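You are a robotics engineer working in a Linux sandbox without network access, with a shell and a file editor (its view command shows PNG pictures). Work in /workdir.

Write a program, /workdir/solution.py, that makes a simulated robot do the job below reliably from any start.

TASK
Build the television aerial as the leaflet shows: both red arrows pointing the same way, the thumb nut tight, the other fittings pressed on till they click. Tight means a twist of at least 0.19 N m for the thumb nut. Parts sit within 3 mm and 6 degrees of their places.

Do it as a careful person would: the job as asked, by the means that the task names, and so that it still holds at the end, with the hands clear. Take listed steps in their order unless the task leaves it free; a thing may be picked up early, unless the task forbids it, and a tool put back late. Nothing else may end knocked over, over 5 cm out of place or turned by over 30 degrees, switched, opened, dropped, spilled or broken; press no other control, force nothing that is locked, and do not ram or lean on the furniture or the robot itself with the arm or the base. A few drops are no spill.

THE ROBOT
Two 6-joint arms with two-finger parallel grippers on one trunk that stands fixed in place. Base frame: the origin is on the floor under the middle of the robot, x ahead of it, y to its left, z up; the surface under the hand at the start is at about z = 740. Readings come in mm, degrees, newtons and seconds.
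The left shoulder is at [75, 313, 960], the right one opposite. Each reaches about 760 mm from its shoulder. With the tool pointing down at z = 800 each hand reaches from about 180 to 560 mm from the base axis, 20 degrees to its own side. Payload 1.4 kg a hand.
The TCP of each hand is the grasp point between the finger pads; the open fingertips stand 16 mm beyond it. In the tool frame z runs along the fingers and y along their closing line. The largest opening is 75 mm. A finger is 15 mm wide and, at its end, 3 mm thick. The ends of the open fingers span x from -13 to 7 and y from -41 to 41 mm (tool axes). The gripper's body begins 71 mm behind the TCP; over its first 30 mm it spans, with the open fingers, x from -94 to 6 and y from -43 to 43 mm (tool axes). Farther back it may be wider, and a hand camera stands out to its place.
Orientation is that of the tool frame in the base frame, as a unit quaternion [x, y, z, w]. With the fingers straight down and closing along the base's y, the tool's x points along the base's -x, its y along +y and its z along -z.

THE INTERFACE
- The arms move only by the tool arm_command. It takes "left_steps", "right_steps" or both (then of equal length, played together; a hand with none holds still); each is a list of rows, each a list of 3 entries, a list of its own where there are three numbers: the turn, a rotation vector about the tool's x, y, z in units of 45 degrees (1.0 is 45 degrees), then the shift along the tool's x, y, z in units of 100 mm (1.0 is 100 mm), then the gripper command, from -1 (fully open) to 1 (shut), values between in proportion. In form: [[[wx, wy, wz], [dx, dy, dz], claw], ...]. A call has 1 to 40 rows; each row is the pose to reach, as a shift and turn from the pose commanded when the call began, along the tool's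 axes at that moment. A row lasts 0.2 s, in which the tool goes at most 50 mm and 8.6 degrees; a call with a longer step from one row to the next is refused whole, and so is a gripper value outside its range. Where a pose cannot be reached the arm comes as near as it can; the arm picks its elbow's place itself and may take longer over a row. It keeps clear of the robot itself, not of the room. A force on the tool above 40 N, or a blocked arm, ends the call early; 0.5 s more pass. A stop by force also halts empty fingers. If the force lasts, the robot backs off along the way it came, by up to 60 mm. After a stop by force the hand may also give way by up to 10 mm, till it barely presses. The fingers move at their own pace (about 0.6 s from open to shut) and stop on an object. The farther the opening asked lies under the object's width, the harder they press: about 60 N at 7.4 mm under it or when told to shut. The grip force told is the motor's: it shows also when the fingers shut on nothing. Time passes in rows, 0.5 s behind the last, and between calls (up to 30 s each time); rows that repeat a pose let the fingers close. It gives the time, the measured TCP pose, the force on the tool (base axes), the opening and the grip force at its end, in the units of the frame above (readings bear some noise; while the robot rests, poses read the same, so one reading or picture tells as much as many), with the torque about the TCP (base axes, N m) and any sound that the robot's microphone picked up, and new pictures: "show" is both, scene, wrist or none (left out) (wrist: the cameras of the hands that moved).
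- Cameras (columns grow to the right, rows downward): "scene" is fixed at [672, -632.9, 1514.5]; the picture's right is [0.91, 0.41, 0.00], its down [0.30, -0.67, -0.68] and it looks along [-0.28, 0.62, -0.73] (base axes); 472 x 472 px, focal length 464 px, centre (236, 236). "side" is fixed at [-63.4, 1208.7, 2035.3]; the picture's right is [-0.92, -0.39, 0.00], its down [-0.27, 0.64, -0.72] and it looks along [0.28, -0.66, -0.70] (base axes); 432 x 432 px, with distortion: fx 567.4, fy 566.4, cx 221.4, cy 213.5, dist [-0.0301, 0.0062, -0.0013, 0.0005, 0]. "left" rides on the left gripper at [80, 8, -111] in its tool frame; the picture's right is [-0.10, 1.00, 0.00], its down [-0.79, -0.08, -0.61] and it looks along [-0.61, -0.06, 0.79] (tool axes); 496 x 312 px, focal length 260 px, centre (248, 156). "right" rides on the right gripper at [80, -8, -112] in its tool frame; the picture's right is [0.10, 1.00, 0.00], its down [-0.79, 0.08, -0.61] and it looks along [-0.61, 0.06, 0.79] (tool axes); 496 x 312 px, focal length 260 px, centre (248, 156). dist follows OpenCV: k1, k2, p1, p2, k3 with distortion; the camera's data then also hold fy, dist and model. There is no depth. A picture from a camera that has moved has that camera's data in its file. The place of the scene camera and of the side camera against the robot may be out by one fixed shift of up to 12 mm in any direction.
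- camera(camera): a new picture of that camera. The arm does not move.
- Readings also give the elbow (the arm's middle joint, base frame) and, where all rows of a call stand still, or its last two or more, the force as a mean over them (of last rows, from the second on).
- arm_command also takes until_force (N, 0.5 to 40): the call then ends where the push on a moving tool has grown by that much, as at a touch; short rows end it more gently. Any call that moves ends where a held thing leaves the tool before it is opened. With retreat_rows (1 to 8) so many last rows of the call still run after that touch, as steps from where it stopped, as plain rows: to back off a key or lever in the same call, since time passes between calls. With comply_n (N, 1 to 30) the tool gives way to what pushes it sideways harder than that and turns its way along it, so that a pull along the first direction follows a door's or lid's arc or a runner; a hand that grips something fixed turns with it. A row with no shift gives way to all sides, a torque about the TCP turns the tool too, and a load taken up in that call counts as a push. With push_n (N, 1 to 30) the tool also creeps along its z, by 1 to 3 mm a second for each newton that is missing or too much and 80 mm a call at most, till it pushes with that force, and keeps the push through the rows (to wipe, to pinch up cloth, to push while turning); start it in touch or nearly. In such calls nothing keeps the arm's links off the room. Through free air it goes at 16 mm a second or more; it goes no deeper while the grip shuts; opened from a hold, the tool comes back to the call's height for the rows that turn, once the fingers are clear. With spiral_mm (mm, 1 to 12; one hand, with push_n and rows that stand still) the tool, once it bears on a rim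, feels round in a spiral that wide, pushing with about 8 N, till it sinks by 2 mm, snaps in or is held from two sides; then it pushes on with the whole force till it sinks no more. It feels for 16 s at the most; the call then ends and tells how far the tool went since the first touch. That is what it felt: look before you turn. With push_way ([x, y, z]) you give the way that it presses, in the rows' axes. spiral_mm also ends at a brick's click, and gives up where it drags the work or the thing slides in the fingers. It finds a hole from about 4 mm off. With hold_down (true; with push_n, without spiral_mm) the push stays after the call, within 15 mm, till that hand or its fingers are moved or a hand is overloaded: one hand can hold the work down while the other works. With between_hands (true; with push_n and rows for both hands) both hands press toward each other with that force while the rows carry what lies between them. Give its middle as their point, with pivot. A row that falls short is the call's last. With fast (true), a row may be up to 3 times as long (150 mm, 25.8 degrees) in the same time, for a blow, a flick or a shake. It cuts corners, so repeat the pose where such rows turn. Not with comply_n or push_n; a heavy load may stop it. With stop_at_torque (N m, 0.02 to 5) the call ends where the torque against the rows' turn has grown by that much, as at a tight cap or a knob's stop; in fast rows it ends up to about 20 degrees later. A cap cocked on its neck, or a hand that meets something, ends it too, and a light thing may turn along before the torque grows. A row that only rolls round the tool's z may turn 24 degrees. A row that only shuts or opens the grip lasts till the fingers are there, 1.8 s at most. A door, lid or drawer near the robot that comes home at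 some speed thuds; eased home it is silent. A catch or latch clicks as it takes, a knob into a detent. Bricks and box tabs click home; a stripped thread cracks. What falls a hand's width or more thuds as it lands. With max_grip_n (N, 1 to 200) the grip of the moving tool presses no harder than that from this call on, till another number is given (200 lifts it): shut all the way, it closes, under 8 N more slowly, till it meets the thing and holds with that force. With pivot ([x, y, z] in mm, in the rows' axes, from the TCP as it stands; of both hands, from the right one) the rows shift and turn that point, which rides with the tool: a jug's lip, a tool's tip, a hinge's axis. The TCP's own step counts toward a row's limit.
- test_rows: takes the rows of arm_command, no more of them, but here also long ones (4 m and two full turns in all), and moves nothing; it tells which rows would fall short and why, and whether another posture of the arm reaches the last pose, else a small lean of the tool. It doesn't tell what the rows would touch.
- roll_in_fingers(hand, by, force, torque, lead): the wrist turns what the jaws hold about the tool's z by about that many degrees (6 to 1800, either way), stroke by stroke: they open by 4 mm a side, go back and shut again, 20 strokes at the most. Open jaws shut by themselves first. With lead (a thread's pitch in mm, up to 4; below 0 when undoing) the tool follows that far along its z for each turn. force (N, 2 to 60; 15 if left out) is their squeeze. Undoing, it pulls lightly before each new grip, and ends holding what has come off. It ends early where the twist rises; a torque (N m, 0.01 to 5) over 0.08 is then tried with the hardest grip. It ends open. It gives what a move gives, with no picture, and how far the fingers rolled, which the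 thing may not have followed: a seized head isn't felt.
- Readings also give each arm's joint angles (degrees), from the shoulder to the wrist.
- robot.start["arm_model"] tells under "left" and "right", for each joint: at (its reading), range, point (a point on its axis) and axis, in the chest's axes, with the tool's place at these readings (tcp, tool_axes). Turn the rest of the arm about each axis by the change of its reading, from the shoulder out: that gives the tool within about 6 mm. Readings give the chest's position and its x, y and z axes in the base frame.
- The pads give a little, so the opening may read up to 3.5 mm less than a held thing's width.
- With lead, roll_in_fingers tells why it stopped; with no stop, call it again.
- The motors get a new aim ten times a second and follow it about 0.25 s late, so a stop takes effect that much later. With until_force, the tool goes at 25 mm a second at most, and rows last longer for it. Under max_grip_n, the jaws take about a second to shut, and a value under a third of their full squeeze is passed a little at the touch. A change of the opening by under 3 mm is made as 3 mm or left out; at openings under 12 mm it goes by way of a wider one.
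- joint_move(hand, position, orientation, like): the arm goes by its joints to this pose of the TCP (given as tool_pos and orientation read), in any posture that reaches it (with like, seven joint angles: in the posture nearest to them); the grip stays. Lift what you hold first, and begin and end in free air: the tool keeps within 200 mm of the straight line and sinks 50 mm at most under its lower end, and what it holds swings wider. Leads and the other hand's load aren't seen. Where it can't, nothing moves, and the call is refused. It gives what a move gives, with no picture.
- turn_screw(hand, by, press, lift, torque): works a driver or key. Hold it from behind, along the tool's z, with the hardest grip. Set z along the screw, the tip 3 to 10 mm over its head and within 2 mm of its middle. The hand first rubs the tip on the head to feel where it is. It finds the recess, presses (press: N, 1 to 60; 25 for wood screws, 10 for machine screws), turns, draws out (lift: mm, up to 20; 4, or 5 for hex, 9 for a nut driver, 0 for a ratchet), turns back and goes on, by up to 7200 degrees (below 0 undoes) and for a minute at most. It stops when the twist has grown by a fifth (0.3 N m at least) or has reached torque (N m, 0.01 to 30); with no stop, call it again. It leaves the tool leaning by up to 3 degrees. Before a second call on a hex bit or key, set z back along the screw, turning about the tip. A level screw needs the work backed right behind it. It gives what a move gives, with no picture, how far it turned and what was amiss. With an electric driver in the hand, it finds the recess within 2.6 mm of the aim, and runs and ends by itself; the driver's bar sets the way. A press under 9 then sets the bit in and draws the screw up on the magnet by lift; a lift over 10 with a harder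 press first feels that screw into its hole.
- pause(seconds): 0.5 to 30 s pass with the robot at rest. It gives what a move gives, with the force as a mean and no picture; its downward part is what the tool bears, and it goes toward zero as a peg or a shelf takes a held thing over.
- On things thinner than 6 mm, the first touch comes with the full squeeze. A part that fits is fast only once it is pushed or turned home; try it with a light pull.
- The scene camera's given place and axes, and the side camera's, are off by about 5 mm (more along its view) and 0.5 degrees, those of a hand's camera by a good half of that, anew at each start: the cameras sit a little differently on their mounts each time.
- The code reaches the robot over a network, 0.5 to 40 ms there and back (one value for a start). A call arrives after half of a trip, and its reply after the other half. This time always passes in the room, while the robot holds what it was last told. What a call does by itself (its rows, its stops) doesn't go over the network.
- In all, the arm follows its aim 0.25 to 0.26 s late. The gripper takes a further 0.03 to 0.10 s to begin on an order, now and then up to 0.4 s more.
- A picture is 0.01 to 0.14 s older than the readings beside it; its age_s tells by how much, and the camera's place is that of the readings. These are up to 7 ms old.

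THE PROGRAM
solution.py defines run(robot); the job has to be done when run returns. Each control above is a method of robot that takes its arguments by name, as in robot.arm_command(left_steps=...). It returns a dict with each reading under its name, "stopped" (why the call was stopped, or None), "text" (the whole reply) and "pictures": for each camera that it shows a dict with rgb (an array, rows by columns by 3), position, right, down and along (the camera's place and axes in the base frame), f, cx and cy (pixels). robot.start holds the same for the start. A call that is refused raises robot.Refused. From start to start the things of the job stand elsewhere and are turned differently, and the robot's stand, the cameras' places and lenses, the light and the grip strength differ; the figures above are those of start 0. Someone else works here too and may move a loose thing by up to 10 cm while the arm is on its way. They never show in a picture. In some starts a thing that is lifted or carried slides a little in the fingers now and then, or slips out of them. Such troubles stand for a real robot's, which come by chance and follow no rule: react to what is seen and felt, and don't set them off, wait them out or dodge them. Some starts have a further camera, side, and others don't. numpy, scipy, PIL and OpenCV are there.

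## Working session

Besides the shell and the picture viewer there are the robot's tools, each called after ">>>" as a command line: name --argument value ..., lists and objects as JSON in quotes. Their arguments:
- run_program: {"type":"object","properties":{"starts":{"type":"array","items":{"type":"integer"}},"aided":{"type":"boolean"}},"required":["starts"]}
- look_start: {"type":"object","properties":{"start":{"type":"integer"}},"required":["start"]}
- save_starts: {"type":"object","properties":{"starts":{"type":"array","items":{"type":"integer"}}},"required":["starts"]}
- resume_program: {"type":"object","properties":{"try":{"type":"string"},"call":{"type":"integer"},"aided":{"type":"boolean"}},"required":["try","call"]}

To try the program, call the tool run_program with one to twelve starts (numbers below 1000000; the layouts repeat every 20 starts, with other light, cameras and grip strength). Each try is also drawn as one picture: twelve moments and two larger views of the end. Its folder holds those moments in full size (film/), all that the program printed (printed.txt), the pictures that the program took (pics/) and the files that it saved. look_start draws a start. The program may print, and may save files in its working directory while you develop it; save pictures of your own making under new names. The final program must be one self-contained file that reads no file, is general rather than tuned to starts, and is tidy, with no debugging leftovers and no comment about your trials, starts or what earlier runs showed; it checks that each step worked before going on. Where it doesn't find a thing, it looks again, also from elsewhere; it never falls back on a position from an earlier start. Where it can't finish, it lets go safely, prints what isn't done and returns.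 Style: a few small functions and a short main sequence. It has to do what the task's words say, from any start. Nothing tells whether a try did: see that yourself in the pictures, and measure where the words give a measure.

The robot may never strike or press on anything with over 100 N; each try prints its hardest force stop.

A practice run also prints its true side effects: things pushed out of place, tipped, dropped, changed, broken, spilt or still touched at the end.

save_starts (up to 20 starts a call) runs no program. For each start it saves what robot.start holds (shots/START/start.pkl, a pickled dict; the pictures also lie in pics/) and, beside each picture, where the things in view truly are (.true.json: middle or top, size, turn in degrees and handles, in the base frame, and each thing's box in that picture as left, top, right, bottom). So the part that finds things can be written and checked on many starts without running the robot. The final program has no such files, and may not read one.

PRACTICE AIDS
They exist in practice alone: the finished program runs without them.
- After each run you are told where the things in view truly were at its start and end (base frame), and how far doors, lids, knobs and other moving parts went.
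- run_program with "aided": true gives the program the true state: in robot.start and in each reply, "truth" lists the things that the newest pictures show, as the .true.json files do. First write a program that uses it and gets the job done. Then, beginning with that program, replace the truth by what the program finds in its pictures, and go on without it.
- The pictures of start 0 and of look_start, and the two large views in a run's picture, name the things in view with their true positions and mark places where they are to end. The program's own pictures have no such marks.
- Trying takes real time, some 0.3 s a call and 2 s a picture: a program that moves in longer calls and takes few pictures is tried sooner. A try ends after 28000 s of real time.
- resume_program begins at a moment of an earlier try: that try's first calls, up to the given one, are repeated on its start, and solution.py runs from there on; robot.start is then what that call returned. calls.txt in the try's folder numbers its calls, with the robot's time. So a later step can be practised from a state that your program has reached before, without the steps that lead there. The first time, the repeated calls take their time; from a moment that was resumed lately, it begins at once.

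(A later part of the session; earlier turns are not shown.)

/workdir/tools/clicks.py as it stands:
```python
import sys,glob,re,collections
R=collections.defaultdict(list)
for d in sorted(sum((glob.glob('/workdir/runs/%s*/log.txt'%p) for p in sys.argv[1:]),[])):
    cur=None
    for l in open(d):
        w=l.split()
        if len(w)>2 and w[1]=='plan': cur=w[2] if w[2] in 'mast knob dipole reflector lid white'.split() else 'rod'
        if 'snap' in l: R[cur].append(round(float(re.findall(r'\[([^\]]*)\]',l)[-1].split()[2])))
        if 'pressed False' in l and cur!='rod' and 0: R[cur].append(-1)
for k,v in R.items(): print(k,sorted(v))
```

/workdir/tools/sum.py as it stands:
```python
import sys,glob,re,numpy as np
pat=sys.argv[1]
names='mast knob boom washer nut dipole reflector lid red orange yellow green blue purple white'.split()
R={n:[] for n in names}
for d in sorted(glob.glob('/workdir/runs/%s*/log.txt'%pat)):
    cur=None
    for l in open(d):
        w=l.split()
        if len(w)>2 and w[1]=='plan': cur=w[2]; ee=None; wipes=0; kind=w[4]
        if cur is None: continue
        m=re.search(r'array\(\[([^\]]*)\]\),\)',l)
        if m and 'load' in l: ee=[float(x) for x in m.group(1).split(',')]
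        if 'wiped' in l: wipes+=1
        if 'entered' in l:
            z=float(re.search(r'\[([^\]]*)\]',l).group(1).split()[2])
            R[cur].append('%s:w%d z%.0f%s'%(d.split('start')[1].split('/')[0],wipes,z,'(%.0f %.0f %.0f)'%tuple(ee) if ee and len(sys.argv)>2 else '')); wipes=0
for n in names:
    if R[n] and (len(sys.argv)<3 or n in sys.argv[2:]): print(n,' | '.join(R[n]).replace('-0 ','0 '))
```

```bash
cd /workdir && cp -r src /tmp/src_045 && cp -r src /workdir/src_045_backup 2>/dev/null; ls; wc -l src/*.py; python tools/sum.py 045 2>&1 | head -60
```

```text
exp
lg
mk
par
pics
rp
runs
seg
shots
solution.py
src
src_045_backup
start0
tools
v
   155 src/10_geometry.py
   123 src/20_shapes.py
   220 src/30_parts.py
   184 src/40_view.py
   186 src/50_arm.py
   239 src/60_world.py
   154 src/70_moves.py
   199 src/75_find.py
   131 src/77_search.py
   191 src/80_plan.py
   277 src/82_hands.py
   162 src/84_foot.py
   103 src/86_nut.py
    98 src/89_job.py
    14 src/90_main.py
  2436 total
mast 24:w0 z1 | 29:w0 z1 | 30:w0 z2 | 31:w1 z3 | 36:w0 z2 | 38:w0 z2 | 39:w1 z1 | 43:w0 z2
knob 24:w0 z0 | 29:w0 z1 | 30:w0 z2 | 31:w1 z-1 | 36:w0 z1 | 38:w1 z1 | 39:w0 z0 | 43:w0 z1
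boom 24:w0 z2 | 29:w0 z0 | 30:w0 z0 | 31:w0 z1 | 36:w0 z1 | 38:w0 z1 | 39:w0 z2 | 43:w0 z1
washer 24:w0 z1 | 29:w0 z0 | 30:w0 z-1 | 31:w0 z0 | 36:w0 z0 | 38:w0 z0 | 39:w0 z-1 | 43:w0 z-0
dipole 24:w0 z-1 | 29:w0 z-1 | 30:w0 z0 | 31:w0 z-1 | 36:w0 z-1 | 38:w0 z-1 | 39:w0 z0 | 43:w0 z-0
reflector 24:w2 z2 | 29:w0 z2 | 30:w0 z1 | 31:w0 z1 | 36:w0 z1 | 38:w1 z2 | 39:w0 z1 | 43:w0 z1
lid 24:w0 z-1 | 29:w0 z0 | 30:w0 z0 | 31:w0 z0 | 36:w0 z-1 | 38:w0 z-1 | 39:w0 z4 | 43:w0 z-1
red 24:w0 z-2 | 29:w0 z-1 | 30:w1 z-1 | 31:w0 z-1 | 36:w1 z-1 | 38:w0 z-2 | 39:w1 z-3 | 43:w2 z-2
orange 24:w0 z-1 | 29:w0 z0 | 30:w1 z-1 | 31:w0 z0 | 36:w0 z-1 | 38:w0 z-1 | 39:w2 z-2 | 43:w2 z-1
yellow 24:w0 z-1 | 29:w0 z-1 | 30:w0 z-2 | 31:w1 z-1 | 36:w0 z-1 | 38:w1 z-2 | 39:w2 z-3 | 43:w0 z-1
green 24:w0 z-2 | 29:w3 z-1 | 30:w2 z-4 | 31:w1 z-2 | 36:w0 z-3 | 38:w0 z-1 | 39:w0 z-2 | 43:w1 z-2
blue 24:w0 z-2 | 29:w0 z-2 | 30:w4 z-3 | 31:w0 z-1 | 36:w0 z-2 | 38:w1 z-2 | 39:w1 z-4 | 43:w2 z-2
purple 24:w0 z-1 | 29:w1 z-1 | 30:w2 z-2 | 31:w1 z-1 | 36:w0 z-1 | 38:w0 z-1 | 39:w1 z-2 | 43:w0 z-2
white 24:w0 z0 | 29:w0 z0 | 30:w0 z0 | 31:w0 z-1 | 36:w0 z-1 | 38:w0 z-1 | 39:w0 z-1 | 43:w0 z1
```

```bash
cd /workdir && python tools/clicks.py 045 2>&1 | head -60; ./seg 39 "SAVED foot" "SAVED boom" 170 | head -120
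```

```text
mast [15, 15, 16, 16, 16, 17, 17, 17]
knob [6, 11, 13, 14, 15, 17, 18, 18]
dipole [15, 15, 16, 16, 16, 18, 18, 19]
reflector [12, 14, 14, 14, 14, 14, 14, 16]
lid [9, 9, 9, 10, 10, 10, 11, 12]
rod [1, 5, 10, 10, 11, 11, 11, 12, 12, 12, 12, 12, 12, 12, 13, 13, 13, 13, 14, 14, 14, 14, 14, 14, 14, 14, 14, 14, 14, 14, 14, 14, 14, 14, 14, 14, 15, 15, 15, 15, 15, 15, 15, 15, 16, 16, 16, 35]
white [11, 11, 12, 14, 14, 14, 15, 16]
 179.9 examine True knob(187 -272 755 y11 t35) T(186 -267 753 y148 t34 z740) #25 q0.82 lead1.57 odds2.4 n2
 179.9 plan knob right ('stage' array([281 -135 744]) np.float64(1.0)) 23.2 [39.2 39.2] [12 28 137 36 4 28] [11 33 136 13 -30 86] cpu5.7
 189.8 see #26 knob0.80
 191.2 TROUBLE the knob isn't where it was knob(187 -272 755 y11 t35) T(186 -267 753 y148 t34 z740)
 200.8 examine True knob(187 -271 751 y9 t35) T(186 -267 753 y148 t34 z740) #29 q0.80 lead1.84 odds1.4 n2
 200.8 plan knob right ('stage' array([283 -133 744]) np.float64(1.0)) 23.2 [39.2 39.2] [23 26 141 31 13 28] [25 44 106 46 -13 38] cpu6.2
 210.8 TROUBLE the knob isn't where it was knob(187 -271 751 y9 t35) T(186 -267 753 y148 t34 z740)
 218.1 examine True knob(185 -271 752 y4 t35) T(186 -267 753 y148 t34 z740) #32 q0.87 lead2.51 odds2.6 n2
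 218.1 plan knob right ('stage' array([251 -86 744]) np.float64(1.0)) 23.2 [39.2 39.2] [7 26 140 32 -0 27] [25 40 120 31 -28 67] cpu7.5
 230.6 see #33 knob0.72
 231.9 TROUBLE the knob isn't where it was knob(186 -271 756 y4 t34) T(186 -267 753 y148 t34 z740)
 241.0 examine True knob(186 -271 754 y-1 t35) T(186 -267 753 y148 t34 z740) #36 q0.82 lead1.96 odds1.6 n2
 241.0 plan knob left ('stage' array([255 125 744]) np.float64(1.0)) 23.2 [39.2 39.2] [-69 74 44 45 18 -73] [-24 35 124 34 16 -52] cpu6.6
 259.2 TROUBLE the knob isn't where it was knob(186 -271 754 y-1 t35) T(186 -267 753 y148 t34 z740)
 274.7 examine True knob(186 -271 754 y-5 t34) T(186 -267 753 y148 t34 z740) #39 q0.81 lead1.47 odds2.2 n2
 274.7 plan knob right ('stage' array([435 -158 744]) np.float64(1.0)) 23.2 [39.2 39.2] [24 26 140 33 13 28] [36 49 96 38 20 -84] cpu7.8
 287.0 TROUBLE the knob isn't where it was knob(186 -271 754 y-5 t34) T(186 -267 753 y148 t34 z740)
 294.1 examine True knob(186 -271 754 y-4 t35) T(186 -267 753 y148 t34 z740) #42 q0.88 lead3.33 odds1.9 n2
 294.1 plan knob right ('stage' array([328 -455 752]) np.float64(1.0)) 23.2 [39.2 39.2] [-11 30 141 31 -14 23] [-51 55 97 55 -31 47] cpu7.4
 307.8 see #43 knob0.79
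 309.2 see #44 knob0.78
 312.8 hold 22.6 [0.3 -0.3 0.1] [1.64 -0.95 -1.07 -0.08 -0.14 -0 ]
 315.5 load #45 knob0.90 [-0.29 0.13 0.31 -0.17 1.33 -0 ] 22.6
 320.0 load #46 knob0.94 [-0.24 0.12 0.57 -0.25 1.54 0.04] 22.6
 329.1 examine True knob(327 -455 756 y-75 t0) T(325 -452 756 y80 t0 z748) #47 q0.86 lead2.36 odds1.5 n1
 329.1 plan knob right final 23.2 [39.2 39.2] [-34 33 116 31 -0 41] [40 37 103 41 -1 91] cpu0.3
 332.4 see #48 knob0.86
 333.8 see #49 knob0.82
 337.5 hold 22.4 [0.1 -0.8 0.4] [-1.32 -0 0.27 -0 0.34 0 ]
 340.1 load #50 knob0.83 [0.56 -0.09 0.45 -0.32 1.49 0.03] 22.4
 345.7 load #51 foot0.79 knob0.79 [0.59 -0.12 0.38 -0.48 1.54 -0.01] 22.4 E[1  -0.2 0.3]
 347.4 load #52 foot0.85 knob0.74 [0.65 -0.06 0.39 -0.29 1.13 -0.03] 22.4 E[1.1 -0.6 -0 ]
 350.5 above [0.18 0.18 0.61 -0.11 0.18 -0.1 ] [0.12 -0.05 0.22 -0.27 0.18 0.02]
 358.5 ! right None ['heard: snap'] False [-1.4 0.8 11.4] 22.4
 359.8 pressed True [0.85 -0.38 -0 0.31 0.73 -0 ]
 359.8 entered [0.85 -0.38 -0 0.31 0.73 -0 ] [-0.1 0.7 -0.1]
 362.6 confirm True #53 foot0.87 knob0.90 [-0.05 -0.03 0.35 -0.13 -0.02 -0 ]
 362.6 SITS knob(318 -31 777 y53 t1) T(320 -29 776 y104 t0 z768) [-0.05 -0.03 0.35 -0.13 -0.02 -0 ]
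 364.7 examine True boom(200 -44 749 y-84 t0) T(203 -40 749 y-85 t0 z740) #54 q0.65 lead2.23 odds0.0 n1
 364.7 plan boom left final 22 [38 38] [-65 49 90 46 13 20] [-37 17 111 39 1 -89] cpu1.5
 377.6 see #55 foot0.73 boom0.70
 379.3 see #56 foot0.69 boom0.69
 381.4 ! left None [] True [0 0 0.3] 39.0
 384.9 TROUBLE the fingers have missed the boom boom(200 -44 750 y-84 t0) T(203 -40 749 y-85 t0 z740)
 390.3 examine True boom(200 -44 750 y-84 t0) T(203 -40 749 y-85 t0 z740) #57 q0.62 lead9.00 odds0.0 n1
 390.3 plan boom left final 22 [38 38] [-65 49 90 47 13 20] [-37 17 111 39 1 -90] cpu1.6
 396.4 see #58 foot0.73 boom0.69
 398.0 see #59 foot0.69 boom0.68
 401.6 hold 22.4 [-0.2 0.2 2.3] [-0.6 -3.62 -3.83 -14 -0.23 0.03]
 406.0 load #61 foot0.68 boom0.52 [-1.21 0.75 1.8 3.77 1.94 -0.75] 21.9
 406.0 load #61 foot0.68 boom0.52 [-1.21 0.75 1.8 3.77 1.94 -0.75] 21.9
 406.0 plan boom left final 22 [None 38] [-64 45 86 55 13 20] [-38 25 98 55 -1 -91] cpu0.1
 414.0 load #62 foot0.76 mast0.75 boom0.38 [-1.21 1.47 1.67 7.41 0.61 -0.17] 21.9 E[2.2 0.3 0 ]
 416.5 load #63 foot0.66 mast0.73 boom0.35 [-1.34 1.65 1.83 8.61 0.59 0.06] 21.9 E[1.7 -0.2 1.4]
 421.3 above [-0.33 -0.45 0.21 -0.02 -0.02 -0.18] [0.05 -0.09 0.17 -0.06 -0 -0.13]
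 422.4 load #64 foot0.60 mast0.80 boom0.35 [-1.34 1.71 1.83 9.1 0.5 0.19] 21.9 E[1.3 -0.1 1.6]
 424.4 above [0.09 0.03 -0.09 -0.08 0.22 -0 ] [-0.13 0.06 -0.16 0.18 -0.23 -0.09]
 432.4 pressed False [-1.99 0.07 2.15 0.22 0.31 0.2 ]
 432.4 entered [-1.99 0.07 2.15 0.22 0.31 0.2 ] [-0.2 0.6 0 ]
 435.2 confirm True #65 foot0.68 mast0.42 boom0.64 [0.08 -0.08 1.36 -1.48 -0.28 0.41]
 435.2 SITS boom(347 31 868 y53 t1) T(348 32 868 y53 t0 z858) [0.08 -0.08 1.36 -1.48 -0.28 0.41]
```

```bash
cd /workdir && rm -rf src_045_backup && mkdir -p /workdir/exp/bak && cp -r src /workdir/exp/bak/src_045 && cat src/82_hands.py
```

```text
# ---------------------------------------------------------------- taking and placing

def shows(world, view, part):
    """Takes in what a picture shows of a part; None if it is out of sight. Few edges show on a dark part."""
    quality, n = world.track(view, part, .45 * part.plain)
    return bool(quality > .45 * part.plain or world.track(view, part, .55 * part.plain, 3)[0] > .55 * part.plain) if n else None


def see(world, arm, *parts):
    """Takes in the hand's newest picture, which has to show some parts where they are thought to be."""
    view = picture(world, arm)
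    seen = [shows(world, view, part) for part in parts]
    for part, shown in zip(parts, seen):
        if shown is False and not (part.holder and seen[-1]):
            raise Astray(part)
    return view


def grasp(world, arm, part, grip, width, opening):
    """Comes down on a part under the camera's eye and shuts the fingers on it."""
    planned = world.where(part)
    arm.set_opening(opening)
    travel(world, arm, planned @ grip @ shift(0, 0, -BACK_OFF), show=True)
    view = see(world, arm, *part.lineage()[::-1])
    if apart(planned, world.where(part))[0] > 15 or not part.holder and world.right_way_round(view, part) < -1.2:
        raise Astray(part)
    arm.line(world.where(part) @ grip @ shift(0, 0, -16), show=True)
    see(world, arm, *part.lineage()[::-1])
    arm.line(world.where(part) @ grip @ shift(0, 0, -10), 4)
    if arm.line(world.where(part) @ grip, 3, free=False):
        arm.open(0)
    if not -4.5 < arm.width - width < 2.5:
        arm.open(opening)
        arm.line(arm.tool @ shift(0, 0, -BACK_OFF), free=False)
        raise Trouble('the fingers have missed the %s' % part.name)


def take_hold(world, arm, part, grip):
    """Books a part as held, centred between the fingers and square to them."""
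    pose = inv(arm.tool) @ world.where(part)
    seen, across = apply(pose @ grip, PAD), grip[:3, 1] * [1, 1, arm.width < 5 or abs(grip[2, 1]) > .5]
    pose = shift(seen * [1, 0, 1]) @ aligning(pose[:3, :3] @ unit(across), Y) @ shift(-seen) @ pose
    world.put(part, pose, spread(1, .3, 1, 1, 2.5, 1, about=inv(pose) @ shift(PAD)), arm)
    arm.load, arm.held = part, arm.width


def see_load(world, arm, *others, wary=True):
    """Takes in a picture of the held part, which may have slid or swung in the fingers, and of other parts.
    A swing is believed only if it shows against another background too."""
    part = arm.load
    view, pad = see(world, arm, *others), inv(part.pose) @ shift(PAD)
    down = pad @ aligning(Z, unit(-arm.tool[2, :3] * [1, 0, 1]))
    world.loosen(part, spread(.15, .05, .15, .1, .3, .1, about=pad))
    before, pose, results = world.snapshot(), part.pose, []
    for favour, slid, swung in ((.24, 0, 0), (.16, 3, 0), (.13, 9, 0), (0, 3, 12), (0, 3, -12), (0, 3, 28), (0, 3, -28)):
        if swung and max(result[0] for result in results) > .86:
            break
        if slid:
            world.loosen(part, spread(1, 0, 5 if swung else 3, 1, 10 if swung or part.body[:, 0].max() > 50 else 3, 1, about=down))
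        part.pose = part.pose @ shift(slid * down[:3, 2]) @ pad @ turn(Y, swung) @ inv(pad)
        quality, angle = world.track(view, part, .4 * part.plain)[0] / part.plain, apart(pose, part.pose)[1]
        results.append((favour + quality - .003 * angle, angle, world.snapshot()))
        world.go_back(before)
    _, angle, after = max(results, key=lambda result: result[0])
    if wary and angle > 9:
        arm.line(shift(10 * Z) @ arm.tool, 5, show=True)
        return see_load(world, arm, *others, wary=False)
    world.go_back(after)


def pick_up(world, part, leg, lift=True):
    arm = leg.arm
    grasp(world, arm, part, leg.grip, leg.width, leg.openings[0])
    take_hold(world, arm, part, leg.grip)
    if lift:
        arm.line(shift(0, 0, 10) @ arm.tool, 4, free=False)
        arm.line(shift(0, 0, 12 + part.depth) @ arm.tool, 10, show=True)
        see_load(world, arm)


def let_go(world, arm, opening, pose, covariance, holder=None):
    """Opens the fingers and draws the hand back."""
    part, arm.load = arm.load, None
    world.put(part, pose, covariance, holder)
    part.last = world.middle(part)
    arm.open(opening)
    arm.line(arm.tool @ shift(0, 0, -BACK_OFF), 8, free=False, show=True)


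def check_room(world, part, pose):
    """Makes sure that the hand, as it now holds a part, can bring it to a pose."""
    arm = part.holder
    q, hand = arm.solve(pose @ inv(part.pose)), hand_bodies(arm.width)[REST_OF_HAND]
    if arm.leeway(q) < 0 or world.room(arm, q, hand, world.obstacles(arm)) < -1.5:
        raise Trouble('the %s has shifted too far in the fingers' % part.name)


def set_down(world, part, leg):
    """Leaves the held part on the table or a board."""
    arm = leg.arm
    travel(world, arm, shift(0, 0, 25) @ leg.target @ inv(part.pose), show=True)
    see_load(world, arm)
    arm.line(shift(0, 0, 6) @ leg.target @ inv(part.pose), 6)
    arm.line(shift(0, 0, -1.5) @ leg.target @ inv(part.pose), 2, free=False)
    arm.bear(-1.5 * Z, PAD)
    let_go(world, arm, leg.openings[1], leg.settled, spread(2, 2, 1, 1, 1, 3))


def height(world, part):
    """How far a part stands over its seat."""
    return (inv(world.where(part.base) @ part.seat) @ world.where(part))[2, 3]


def carry_to(world, part, goal, pace, **options):
    """Moves a held part straight to a pose that is given in the frame of its base."""
    return part.holder.line(world.where(part.base) @ goal @ inv(part.pose), pace, **options)


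def miss(world, part, goal):
    return gap(world.where(part.base) @ goal, world.where(part))


def settle(world, part, goal):
    """Brings a held part to a pose in free air, by the arm's readings."""
    for _ in range(4):
        part.holder.target = part.holder.q
        carry_to(world, part, goal, 2)
        if norm(miss(world, part, goal)[:2]) < .6:
            break
    if norm(miss(world, part, goal)[:3]) > 7:
        raise Trouble('something is in the way of the %s' % part.name)


def hover(world, part, goal):
    """Brings a held part to a pose in free air, guided by pictures of it and its base."""
    for _ in range(3):
        carry_to(world, part, goal @ shift(2 * Z), 6, show=True)
        see_load(world, part.holder, *part.base.lineage()[::-1])
        if norm(miss(world, part, goal @ shift(2 * Z)) * [1, 1, 1, 70, 70, 70]) < 4:
            break
    settle(world, part, goal)


def arrive(world, part, seat):
    """Carries the held part to over its seat. The boom would hide the mast, so it comes from the side."""
    arm, over = part.holder, part.depth + 3 + 14 * (part.name == 'boom')
    aside = -22 * SIDE[arm.hand] * np.sign((seat @ inv(part.pose))[1, 1]) * (part.name == 'boom')
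    check_room(world, part, world.where(part.base) @ seat)
    stations = arm.solve(np.array([world.where(part.base) @ seat @ shift(0, k * aside, over + up) @ inv(part.pose)
                                   for up in (19, 6) for k in (1, -1.35)]))
    travel(world, arm, stations[np.minimum(arm.leeway(stations), 5).argmax()], show=True)
    see_load(world, arm, *part.base.lineage()[::-1])
    if aside:
        hover(world, part, seat @ shift(0, 0, over))
    hover(world, part, seat @ shift(0, 0, part.depth + 3))
    check_room(world, part, world.where(part.base) @ seat)


def wipes(world, part, seat):
    """Ways of wiping the held part over the rim of its seat, as poses: it is tilted so that an edge dips in,
    drawn along till that edge catches, and righted."""
    arm, level = part.holder, np.eye(4)
    for k in range(8):
        way, aside = apply(turn(Z, 45 + 90 * k + 45 * (k // 4)), [X, 1.5 * (k // 4) * Y])
        tilt = turn(np.cross(Z, way), -6 if part.name in ('mast', 'lid') else 6)
        poses = np.array([seat @ shift(aside + along * way + (part.depth + up) * Z) @ M for along, up, M in (
            (1.8, 4.5, tilt), (1.8, -4, tilt), (-6, -4, tilt), (-4, -5, level), (0, -6.5, level))])
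        if arm.leeway(arm.solve(world.where(part.base) @ poses @ inv(part.pose))).min() > 0:
            yield poses


def wipe(world, part, seat, poses, look):
    """Lifts the held part off the rim that it has landed on, and wipes it over the rim at that height."""
    arm, excess = part.holder, height(world, part) - part.depth
    if excess > 8:
        raise Trouble('something lies on the seat of the %s' % part.name)
    world.jostle(.2, .2)
    arm.line(shift((6 + max(0, -excess)) * Z) @ arm.tool, 3, free=False)
    if look:
        hover(world, part, seat @ shift(0, 0, part.depth + 4 + max(0, excess)))
    poses = shift(max(excess, -4) * Z) @ poses
    settle(world, part, poses[0])
    arm.glide(*zip((7, 12, 6, 5), world.where(part.base) @ poses[1:] @ inv(part.pose)), free=False)


def enter(world, part, seat):
    """Lowers the held part onto its seat and presses it home. Where it doesn't click, it is given up only
    once it can't fall: a deep seat tells by the height that it has taken the part, and the lid lies safely anyhow."""
    arm, rim = part.holder, part.depth
    patience = 0 if part.depth > 10 else 2 * len(part.failures) if part.name == 'lid' else 4
    arm.clicked = False
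    carry_to(world, part, seat @ shift(0, 0, part.depth - 8), 1.2, free=False)
    for k, poses in enumerate([None, *wipes(world, part, seat)]):
        if k:
            rim = height(world, part)
            wipe(world, part, seat, poses, k % 2 == 0)
        if norm(miss(world, part, seat)[:2]) > 6 or height(world, part) > max(part.depth - .6, rim - 1.5, 4.4):
            continue
        if height(world, part) < part.depth - 2:
            carry_to(world, part, seat @ shift(-2.5 * Z), 2, free=False)
        patience -= 1
        if (press(arm, part.pose[:3, 3], (8, 11, 13, 15, 17, 19, 22) if part.catch else (3, 5))
                or patience < 0 and -5 < height(world, part) < max(4.4, 2 + part.depth / 4)):
            return
    raise Trouble("the %s doesn't go in" % part.name)


def press(arm, point, forces):
    """Presses down harder and harder, at a point of the tool, till something clicks or gives way."""
    level = arm.tool[2, 3]
    for force in forces:
        if arm.clicked or arm.tool[2, 3] < level - 9 or not arm.bear(-force * Z, point):
            break
    arm.relax()
    return arm.clicked


def tamp(world, part):
    """Presses on a seated part with the tips of the shut fingers, which can't cant it. Tells whether it clicks."""
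    ways = [(pointing(part.top * Z, yaw, pitch), np.array([1 + 5.75 * np.sign(pitch), 0, 15.8]))
            for yaw in range(0, 360, 15) for pitch in range(-20, 50, 10)]
    options = [(strain(arm, world.where(part) @ pose @ shift(-tip), True), arm, pose @ shift(-tip), tip)
               for arm in world.arms for pose, tip in ways]
    for price, arm, pose, tip in sorted(options, key=lambda option: option[0]):
        if price < np.inf and fitting(world, arm, world.where(part) @ pose, 0, world.obstacles(arm, [part]), 25)[1]:
            arm.open(0)
            travel(world, arm, world.where(part) @ shift(25 * Z) @ pose, show=True)
            see(world, arm, *part.lineage()[::-1])
            arm.line(world.where(part) @ shift(4 * Z) @ pose, 4)
            arm.clicked = False
            arm.line(world.where(part) @ shift(-2.5 * Z) @ pose, 1.5, free=False)
            press(arm, tip, (8, 11, 14, 17, 20, 24, 28))
            arm.line(shift(30 * Z) @ arm.tool, 6, free=False)
            world.jostle(.5, .3)
            world.put(part, part.pose @ shift(-height(world, part) * arm.clicked * Z), spread(.5, .5, 1, 1, 1, 1), part.base)
            return arm.clicked
    return False


def holds_fast(part):
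    """Whether a held part stays where it is under a light pull."""
    arm, level = part.holder, part.holder.tool[2, 3]
    arm.bear(4.5 * Z, part.pose[:3, 3])
    fast = arm.tool[2, 3] < level + 3
    arm.relax()
    return fast


def confirm(world, part):
    """Whether a part is seen where it is thought to be, from the hand's present place or from another."""
    arm, ways = part.leg.arm, []
    view = picture(world, arm)
    while view is not None:
        if [shows(world, view, link) for link in part.lineage()[::-1]][-1]:
            return True
        view = look_at(world, world.middle(part), 170, ways, [arm]) if len(ways) < 2 else None
    return False


def fit_on(world, part, leg, seated):
    """Puts the held part on its seat, lets go and looks whether it sits."""
    arm = leg.arm
    seat = inv(world.where(part.base)) @ leg.target
    home = seated and part.catch and holds_fast(part)
    if not home:
        arrive(world, part, seat)
        enter(world, part, seat)
        home = arm.clicked or not part.catch
    world.jostle(.5, .3)
    let_go(world, arm, leg.openings[1], part.seat @ shift(0, 0, 0 if home else 2), spread(.4, .4, 1.5, .7, .7, 1), part.base)
    home = home or arm.clicked
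    if not confirm(world, part):
        raise Astray(part)
    if not (height(world, part) < 2.5 if home else tamp(world, part)):
        raise Trouble("the %s isn't home" % part.name)
```

```bash
cd /workdir && cat src/77_search.py src/89_job.py src/90_main.py
```

```text
# ---------------------------------------------------------------- looking round

SURVEY = ((250, 450, -18), (250, 280, -18), (255, 100, -18), (390, 100, 0), (410, 280, 0), (410, 450, 0))
BOARDS = {'fittings board': -1, 'rod board': 1}


def extent(world, parts, margin=0):
    corners = world.boxes(parts).reshape(-1, 3)[:, :2]
    return np.array([corners.min(0) - margin, corners.max(0) + margin])


def overview(world):
    """Pictures of the whole table from above."""
    views = []
    for arm in world.arms:
        world.find_mount(world.picture(arm))
    for arm in world.arms:
        for x, y, pitch in SURVEY:
            travel(world, arm, pointing((x, y * SIDE[arm.hand], 950), 0, pitch), show=True)
            views.append(world.picture(arm))
            world.find_mount(views[-1])
        arm.white = np.median([view.white() for view in views if view.arm is arm], 0)
    return views


def pin_down(world, part, views, area, level):
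    """Finds a big thing, which also tells how the arms are out of true. Starts from different pictures in turn
    and keeps the outcome that all of them bear out best."""
    before, best, chosen = world.snapshot(), 0, None
    for first in [views] + [[view] for view in views] + [list(pair) for pair in zip(views, views[1:])]:
        fit = find(world, part, first, area, level=level)
        if fit:
            for view in sorted(views, key=lambda view: apart(view.camera, fit.views[0].camera)[0]):
                if view not in fit.views:
                    world.track(view, part)
            after = world.snapshot()
            quality, n = np.array([world.track(view, part, 1) for view in views]).T
            score = quality @ n / n.sum() * hue_match(world, part, views)
            if score > best:
                best, chosen = score, after
        world.go_back(before)
    world.go_back(chosen or before)
    return bool(chosen)


def mark_out(world):
    """Notes the part of the table that is sure to be there, and fences off the leaflet behind it."""
    right, left = (extent(world, [world.parts[name]]) for name in BOARDS)
    world.area = extent(world, [world.parts[name] for name in BOARDS])
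    far = world.area[1, 0]
    world.fence = np.array([cuboid((far + back, right[1, 1] - 35, TABLE), (1100, left[0, 1] + 30, TABLE + top))
                            for back, top in ((35, 45), (55, 100), (80, 170), (110, 400))]
                           + [cuboid((far + 170, -900, TABLE), (1100, 900, 1100))])


def survey(world):
    """Gets a first idea of where everything is."""
    views = overview(world)
    for name, side in BOARDS.items():
        own, area = [view for view in views if SIDE[view.arm.hand] == side], np.sort([(250, 100 * side), (650, 560 * side)], 0)
        if not pin_down(world, world.parts[name], own, area, 15):
            raise Trouble('the %s was not found' % name)
    mark_out(world)
    fittings, rods, foot = (world.parts[name] for name in (*BOARDS, 'foot'))
    if not pin_down(world, foot, views, ((200, -250), (700, 300)), 20):
        locate(world, foot)
    foot.last = world.middle(foot)
    for view in views:
        for part in (fittings, rods, foot):
            world.track(view, part)
    for part in world.parts.values():
        if part.seat is not None:
            area = (extent(world, [fittings, rods], 30) if part.name == 'boom' else
                    extent(world, [rods], 100) if part.name in ROD_LENGTHS else extent(world, [fittings], 60))
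            fit = find(world, part, views, area, None if part.cues else part.rests[:1], least=.45,
                       first=[] if part.home is None else [fittings.pose @ part.home])
            part.last = world.middle(part) if fit else np.r_[area.mean(0), BOARD]
    for name in ('reflector', 'mast', 'dipole', 'boom'):
        if world.parts[name].pose is None:
            locate(world, world.parts[name])


def examine(world, part):
    """Looks closely at a part where it is thought to be, from several sides if it isn't plain how it lies."""
    place, size = world.middle(part), norm(part.body - part.middle)[0]
    views, ways, pose, fit = [], [], part.pose, None
    while len(views) < 3:
        end_on = bool(part.cues and views and abs(pose[2, 2]) < .9)
        view = look_at(world, place, 160 + .8 * size, ways, [views[0].arm] if views else None, pose[:3, 2] * end_on, 25)
        if view is None:
            break
        views.append(view)
        fit = find(world, part, views, (place[:2] - 25, place[:2] + 25), first=[pose], least=.48 * max(part.plain, .85))
        if fit:
            pose = fit.pose
            plain = pose[2, 2] > .995 or len(views) > 1 and (fit.odds > 1 or not part.cues)
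            if fit.quality > .6 and fit.lead > 1.1 and plain:
                break
        elif len(views) > 1:
            break
    if not fit:
        world.forget(part)
    return bool(fit)


def examine_neighbours(world, part):
    """Looks at the loose things close to a part, which may have been knocked or mistaken."""
    for other in world.known():
        loose = other.base and not other.holder and other is not part
        if loose and separation(world.boxes([other]), as_boxes(world.boxes([part]))) < 30:
            examine(world, other)


def locate(world, part):
    """Makes sure of where a part is. If it isn't where it was, looks round from all sides, farther and farther."""
    part.sought = True
    if part.pose is not None and examine(world, part):
        return
    last = np.array([430, 0]) if part.last is None else part.last[:2]
    spots = [(spot, []) for spot in last + 130 * np.array(list(itertools.product(range(-4, 5), repeat=2)))
             if 140 < spot[0] < 720 and abs(spot[1]) < 640]
    for _ in range(30):
        spot, ways = min(spots, key=lambda spot: norm(spot[0] - last) + 125 * len(spot[1]))
        view = look_at(world, np.r_[spot, BOARD], 270, ways, room=38)
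        if view is None:
            ways += [Z] * 9
        elif find(world, part, [view], (spot - 190, spot + 190), least=.47 * max(part.plain, .85)) and examine(world, part):
            return
    raise Trouble('the %s was not found' % part.name)


# ---------------------------------------------------------------- the job

def move(world, part):
    """Makes one move with a part: to its seat, or to a place from where it can be taken better.
    Tells whether the part is fitted."""
    seated = part.holder is part.base
    if seated and part.name == 'nut':
        tighten(world, part)
        return True
    if part.holder is None:
        locate(world, part)
    leg = plan(world, part)[0]
    if leg is None:
        examine_neighbours(world, part)
        raise Trouble('no way was found to move the %s' % part.name)
    part.leg = leg
    if leg.arm.load is None:
        leg.arm.clicked = False
        pick_up(world, part, leg, not seated)
        if not seated and apart(inv(part.pose), leg.grip)[1] > 6:
            leg = part.leg = plan(world, part)[0] or leg
    if leg.settled is not None:
        set_down(world, part, leg)
    elif part.name == 'nut':
        start_nut(world, part, leg)
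    else:
        fit_on(world, part, leg, seated)
        return True
    return False


def withdraw(world):
    """Takes the hands a little away from whatever they are near."""
    for arm in world.arms:
        arm.lag = np.zeros(6)
        arm.relax()
        near = world.room(arm, arm.q, world.hand(arm), world.obstacles(arm, now=True)) < 10
        if not arm.load and (near or arm.claw == 1):
            arm.open(max(arm.width + 8, 30))
        if near:
            arm.line(shift(30 * Z) @ arm.tool if arm.load else arm.tool @ shift(-30 * Z), 6, free=False)


def put_aside(world, part):
    """Sets a held part down wherever there is room."""
    leg = Planner(world, part, [world.where(part)] * 2 + waystations(world, part), aside=True).solve()[0]
    if leg is None:
        raise Trouble('there is no place to put the %s down' % part.name)
    part.leg = leg
    set_down(world, part, leg)


def recover(world, part, trouble):
    """Gets ready to go on after a mishap."""
    if part.leg:
        part.failures.append(part.leg)
    lost, held = getattr(trouble, 'part', None), any(arm.load for arm in world.arms)
    if lost is part and part.holder and not held:
        world.forget(part)
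    withdraw(world)
    if lost not in (None, part) or part.base is None:
        world.jostle(0, 0)
        if lost and lost.holder:
            world.loosen(lost, spread(.7, .7, .7, 1, 1, 3))
        locate(world, world.parts['foot'])
    elif held:
        put_aside(world, part)


def persist(world, part, action):
    """Repeats an action on a part till it tells that it is done, and tries again where something goes wrong."""
    trouble = None
    for _ in range(12):
        try:
            if trouble:
                recover(world, part, trouble)
            trouble = None
            if action(world, part):
                part.fitted = True
                return
        except Trouble as mishap:
            print('Trying again:', mishap)
            trouble = mishap
    raise Trouble('the %s could not be put in place' % part.name)


def stand_clear(world):
    """Puts down what is still held and takes both hands away."""
    for arm in world.arms:
        try:
            withdraw(world)
            if arm.load:
                put_aside(world, arm.load)
            go(world, arm, rest(arm.hand))
        except Trouble as trouble:
            print('While standing clear:', trouble)


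def run(robot):
    world = World(robot)
    try:
        survey(world)
        for name in ORDER:
            persist(world, world.parts[name], move)
            if name == 'mast':
                persist(world, world.parts['foot'], bring_foot)
        print('The aerial is built.')
    except (Trouble, robot.Refused) as trouble:
        print('Stopped: %s. Not done: %s.' % (trouble, ', '.join(name for name in ORDER if not world.parts[name].fitted)))
    stand_clear(world)
```

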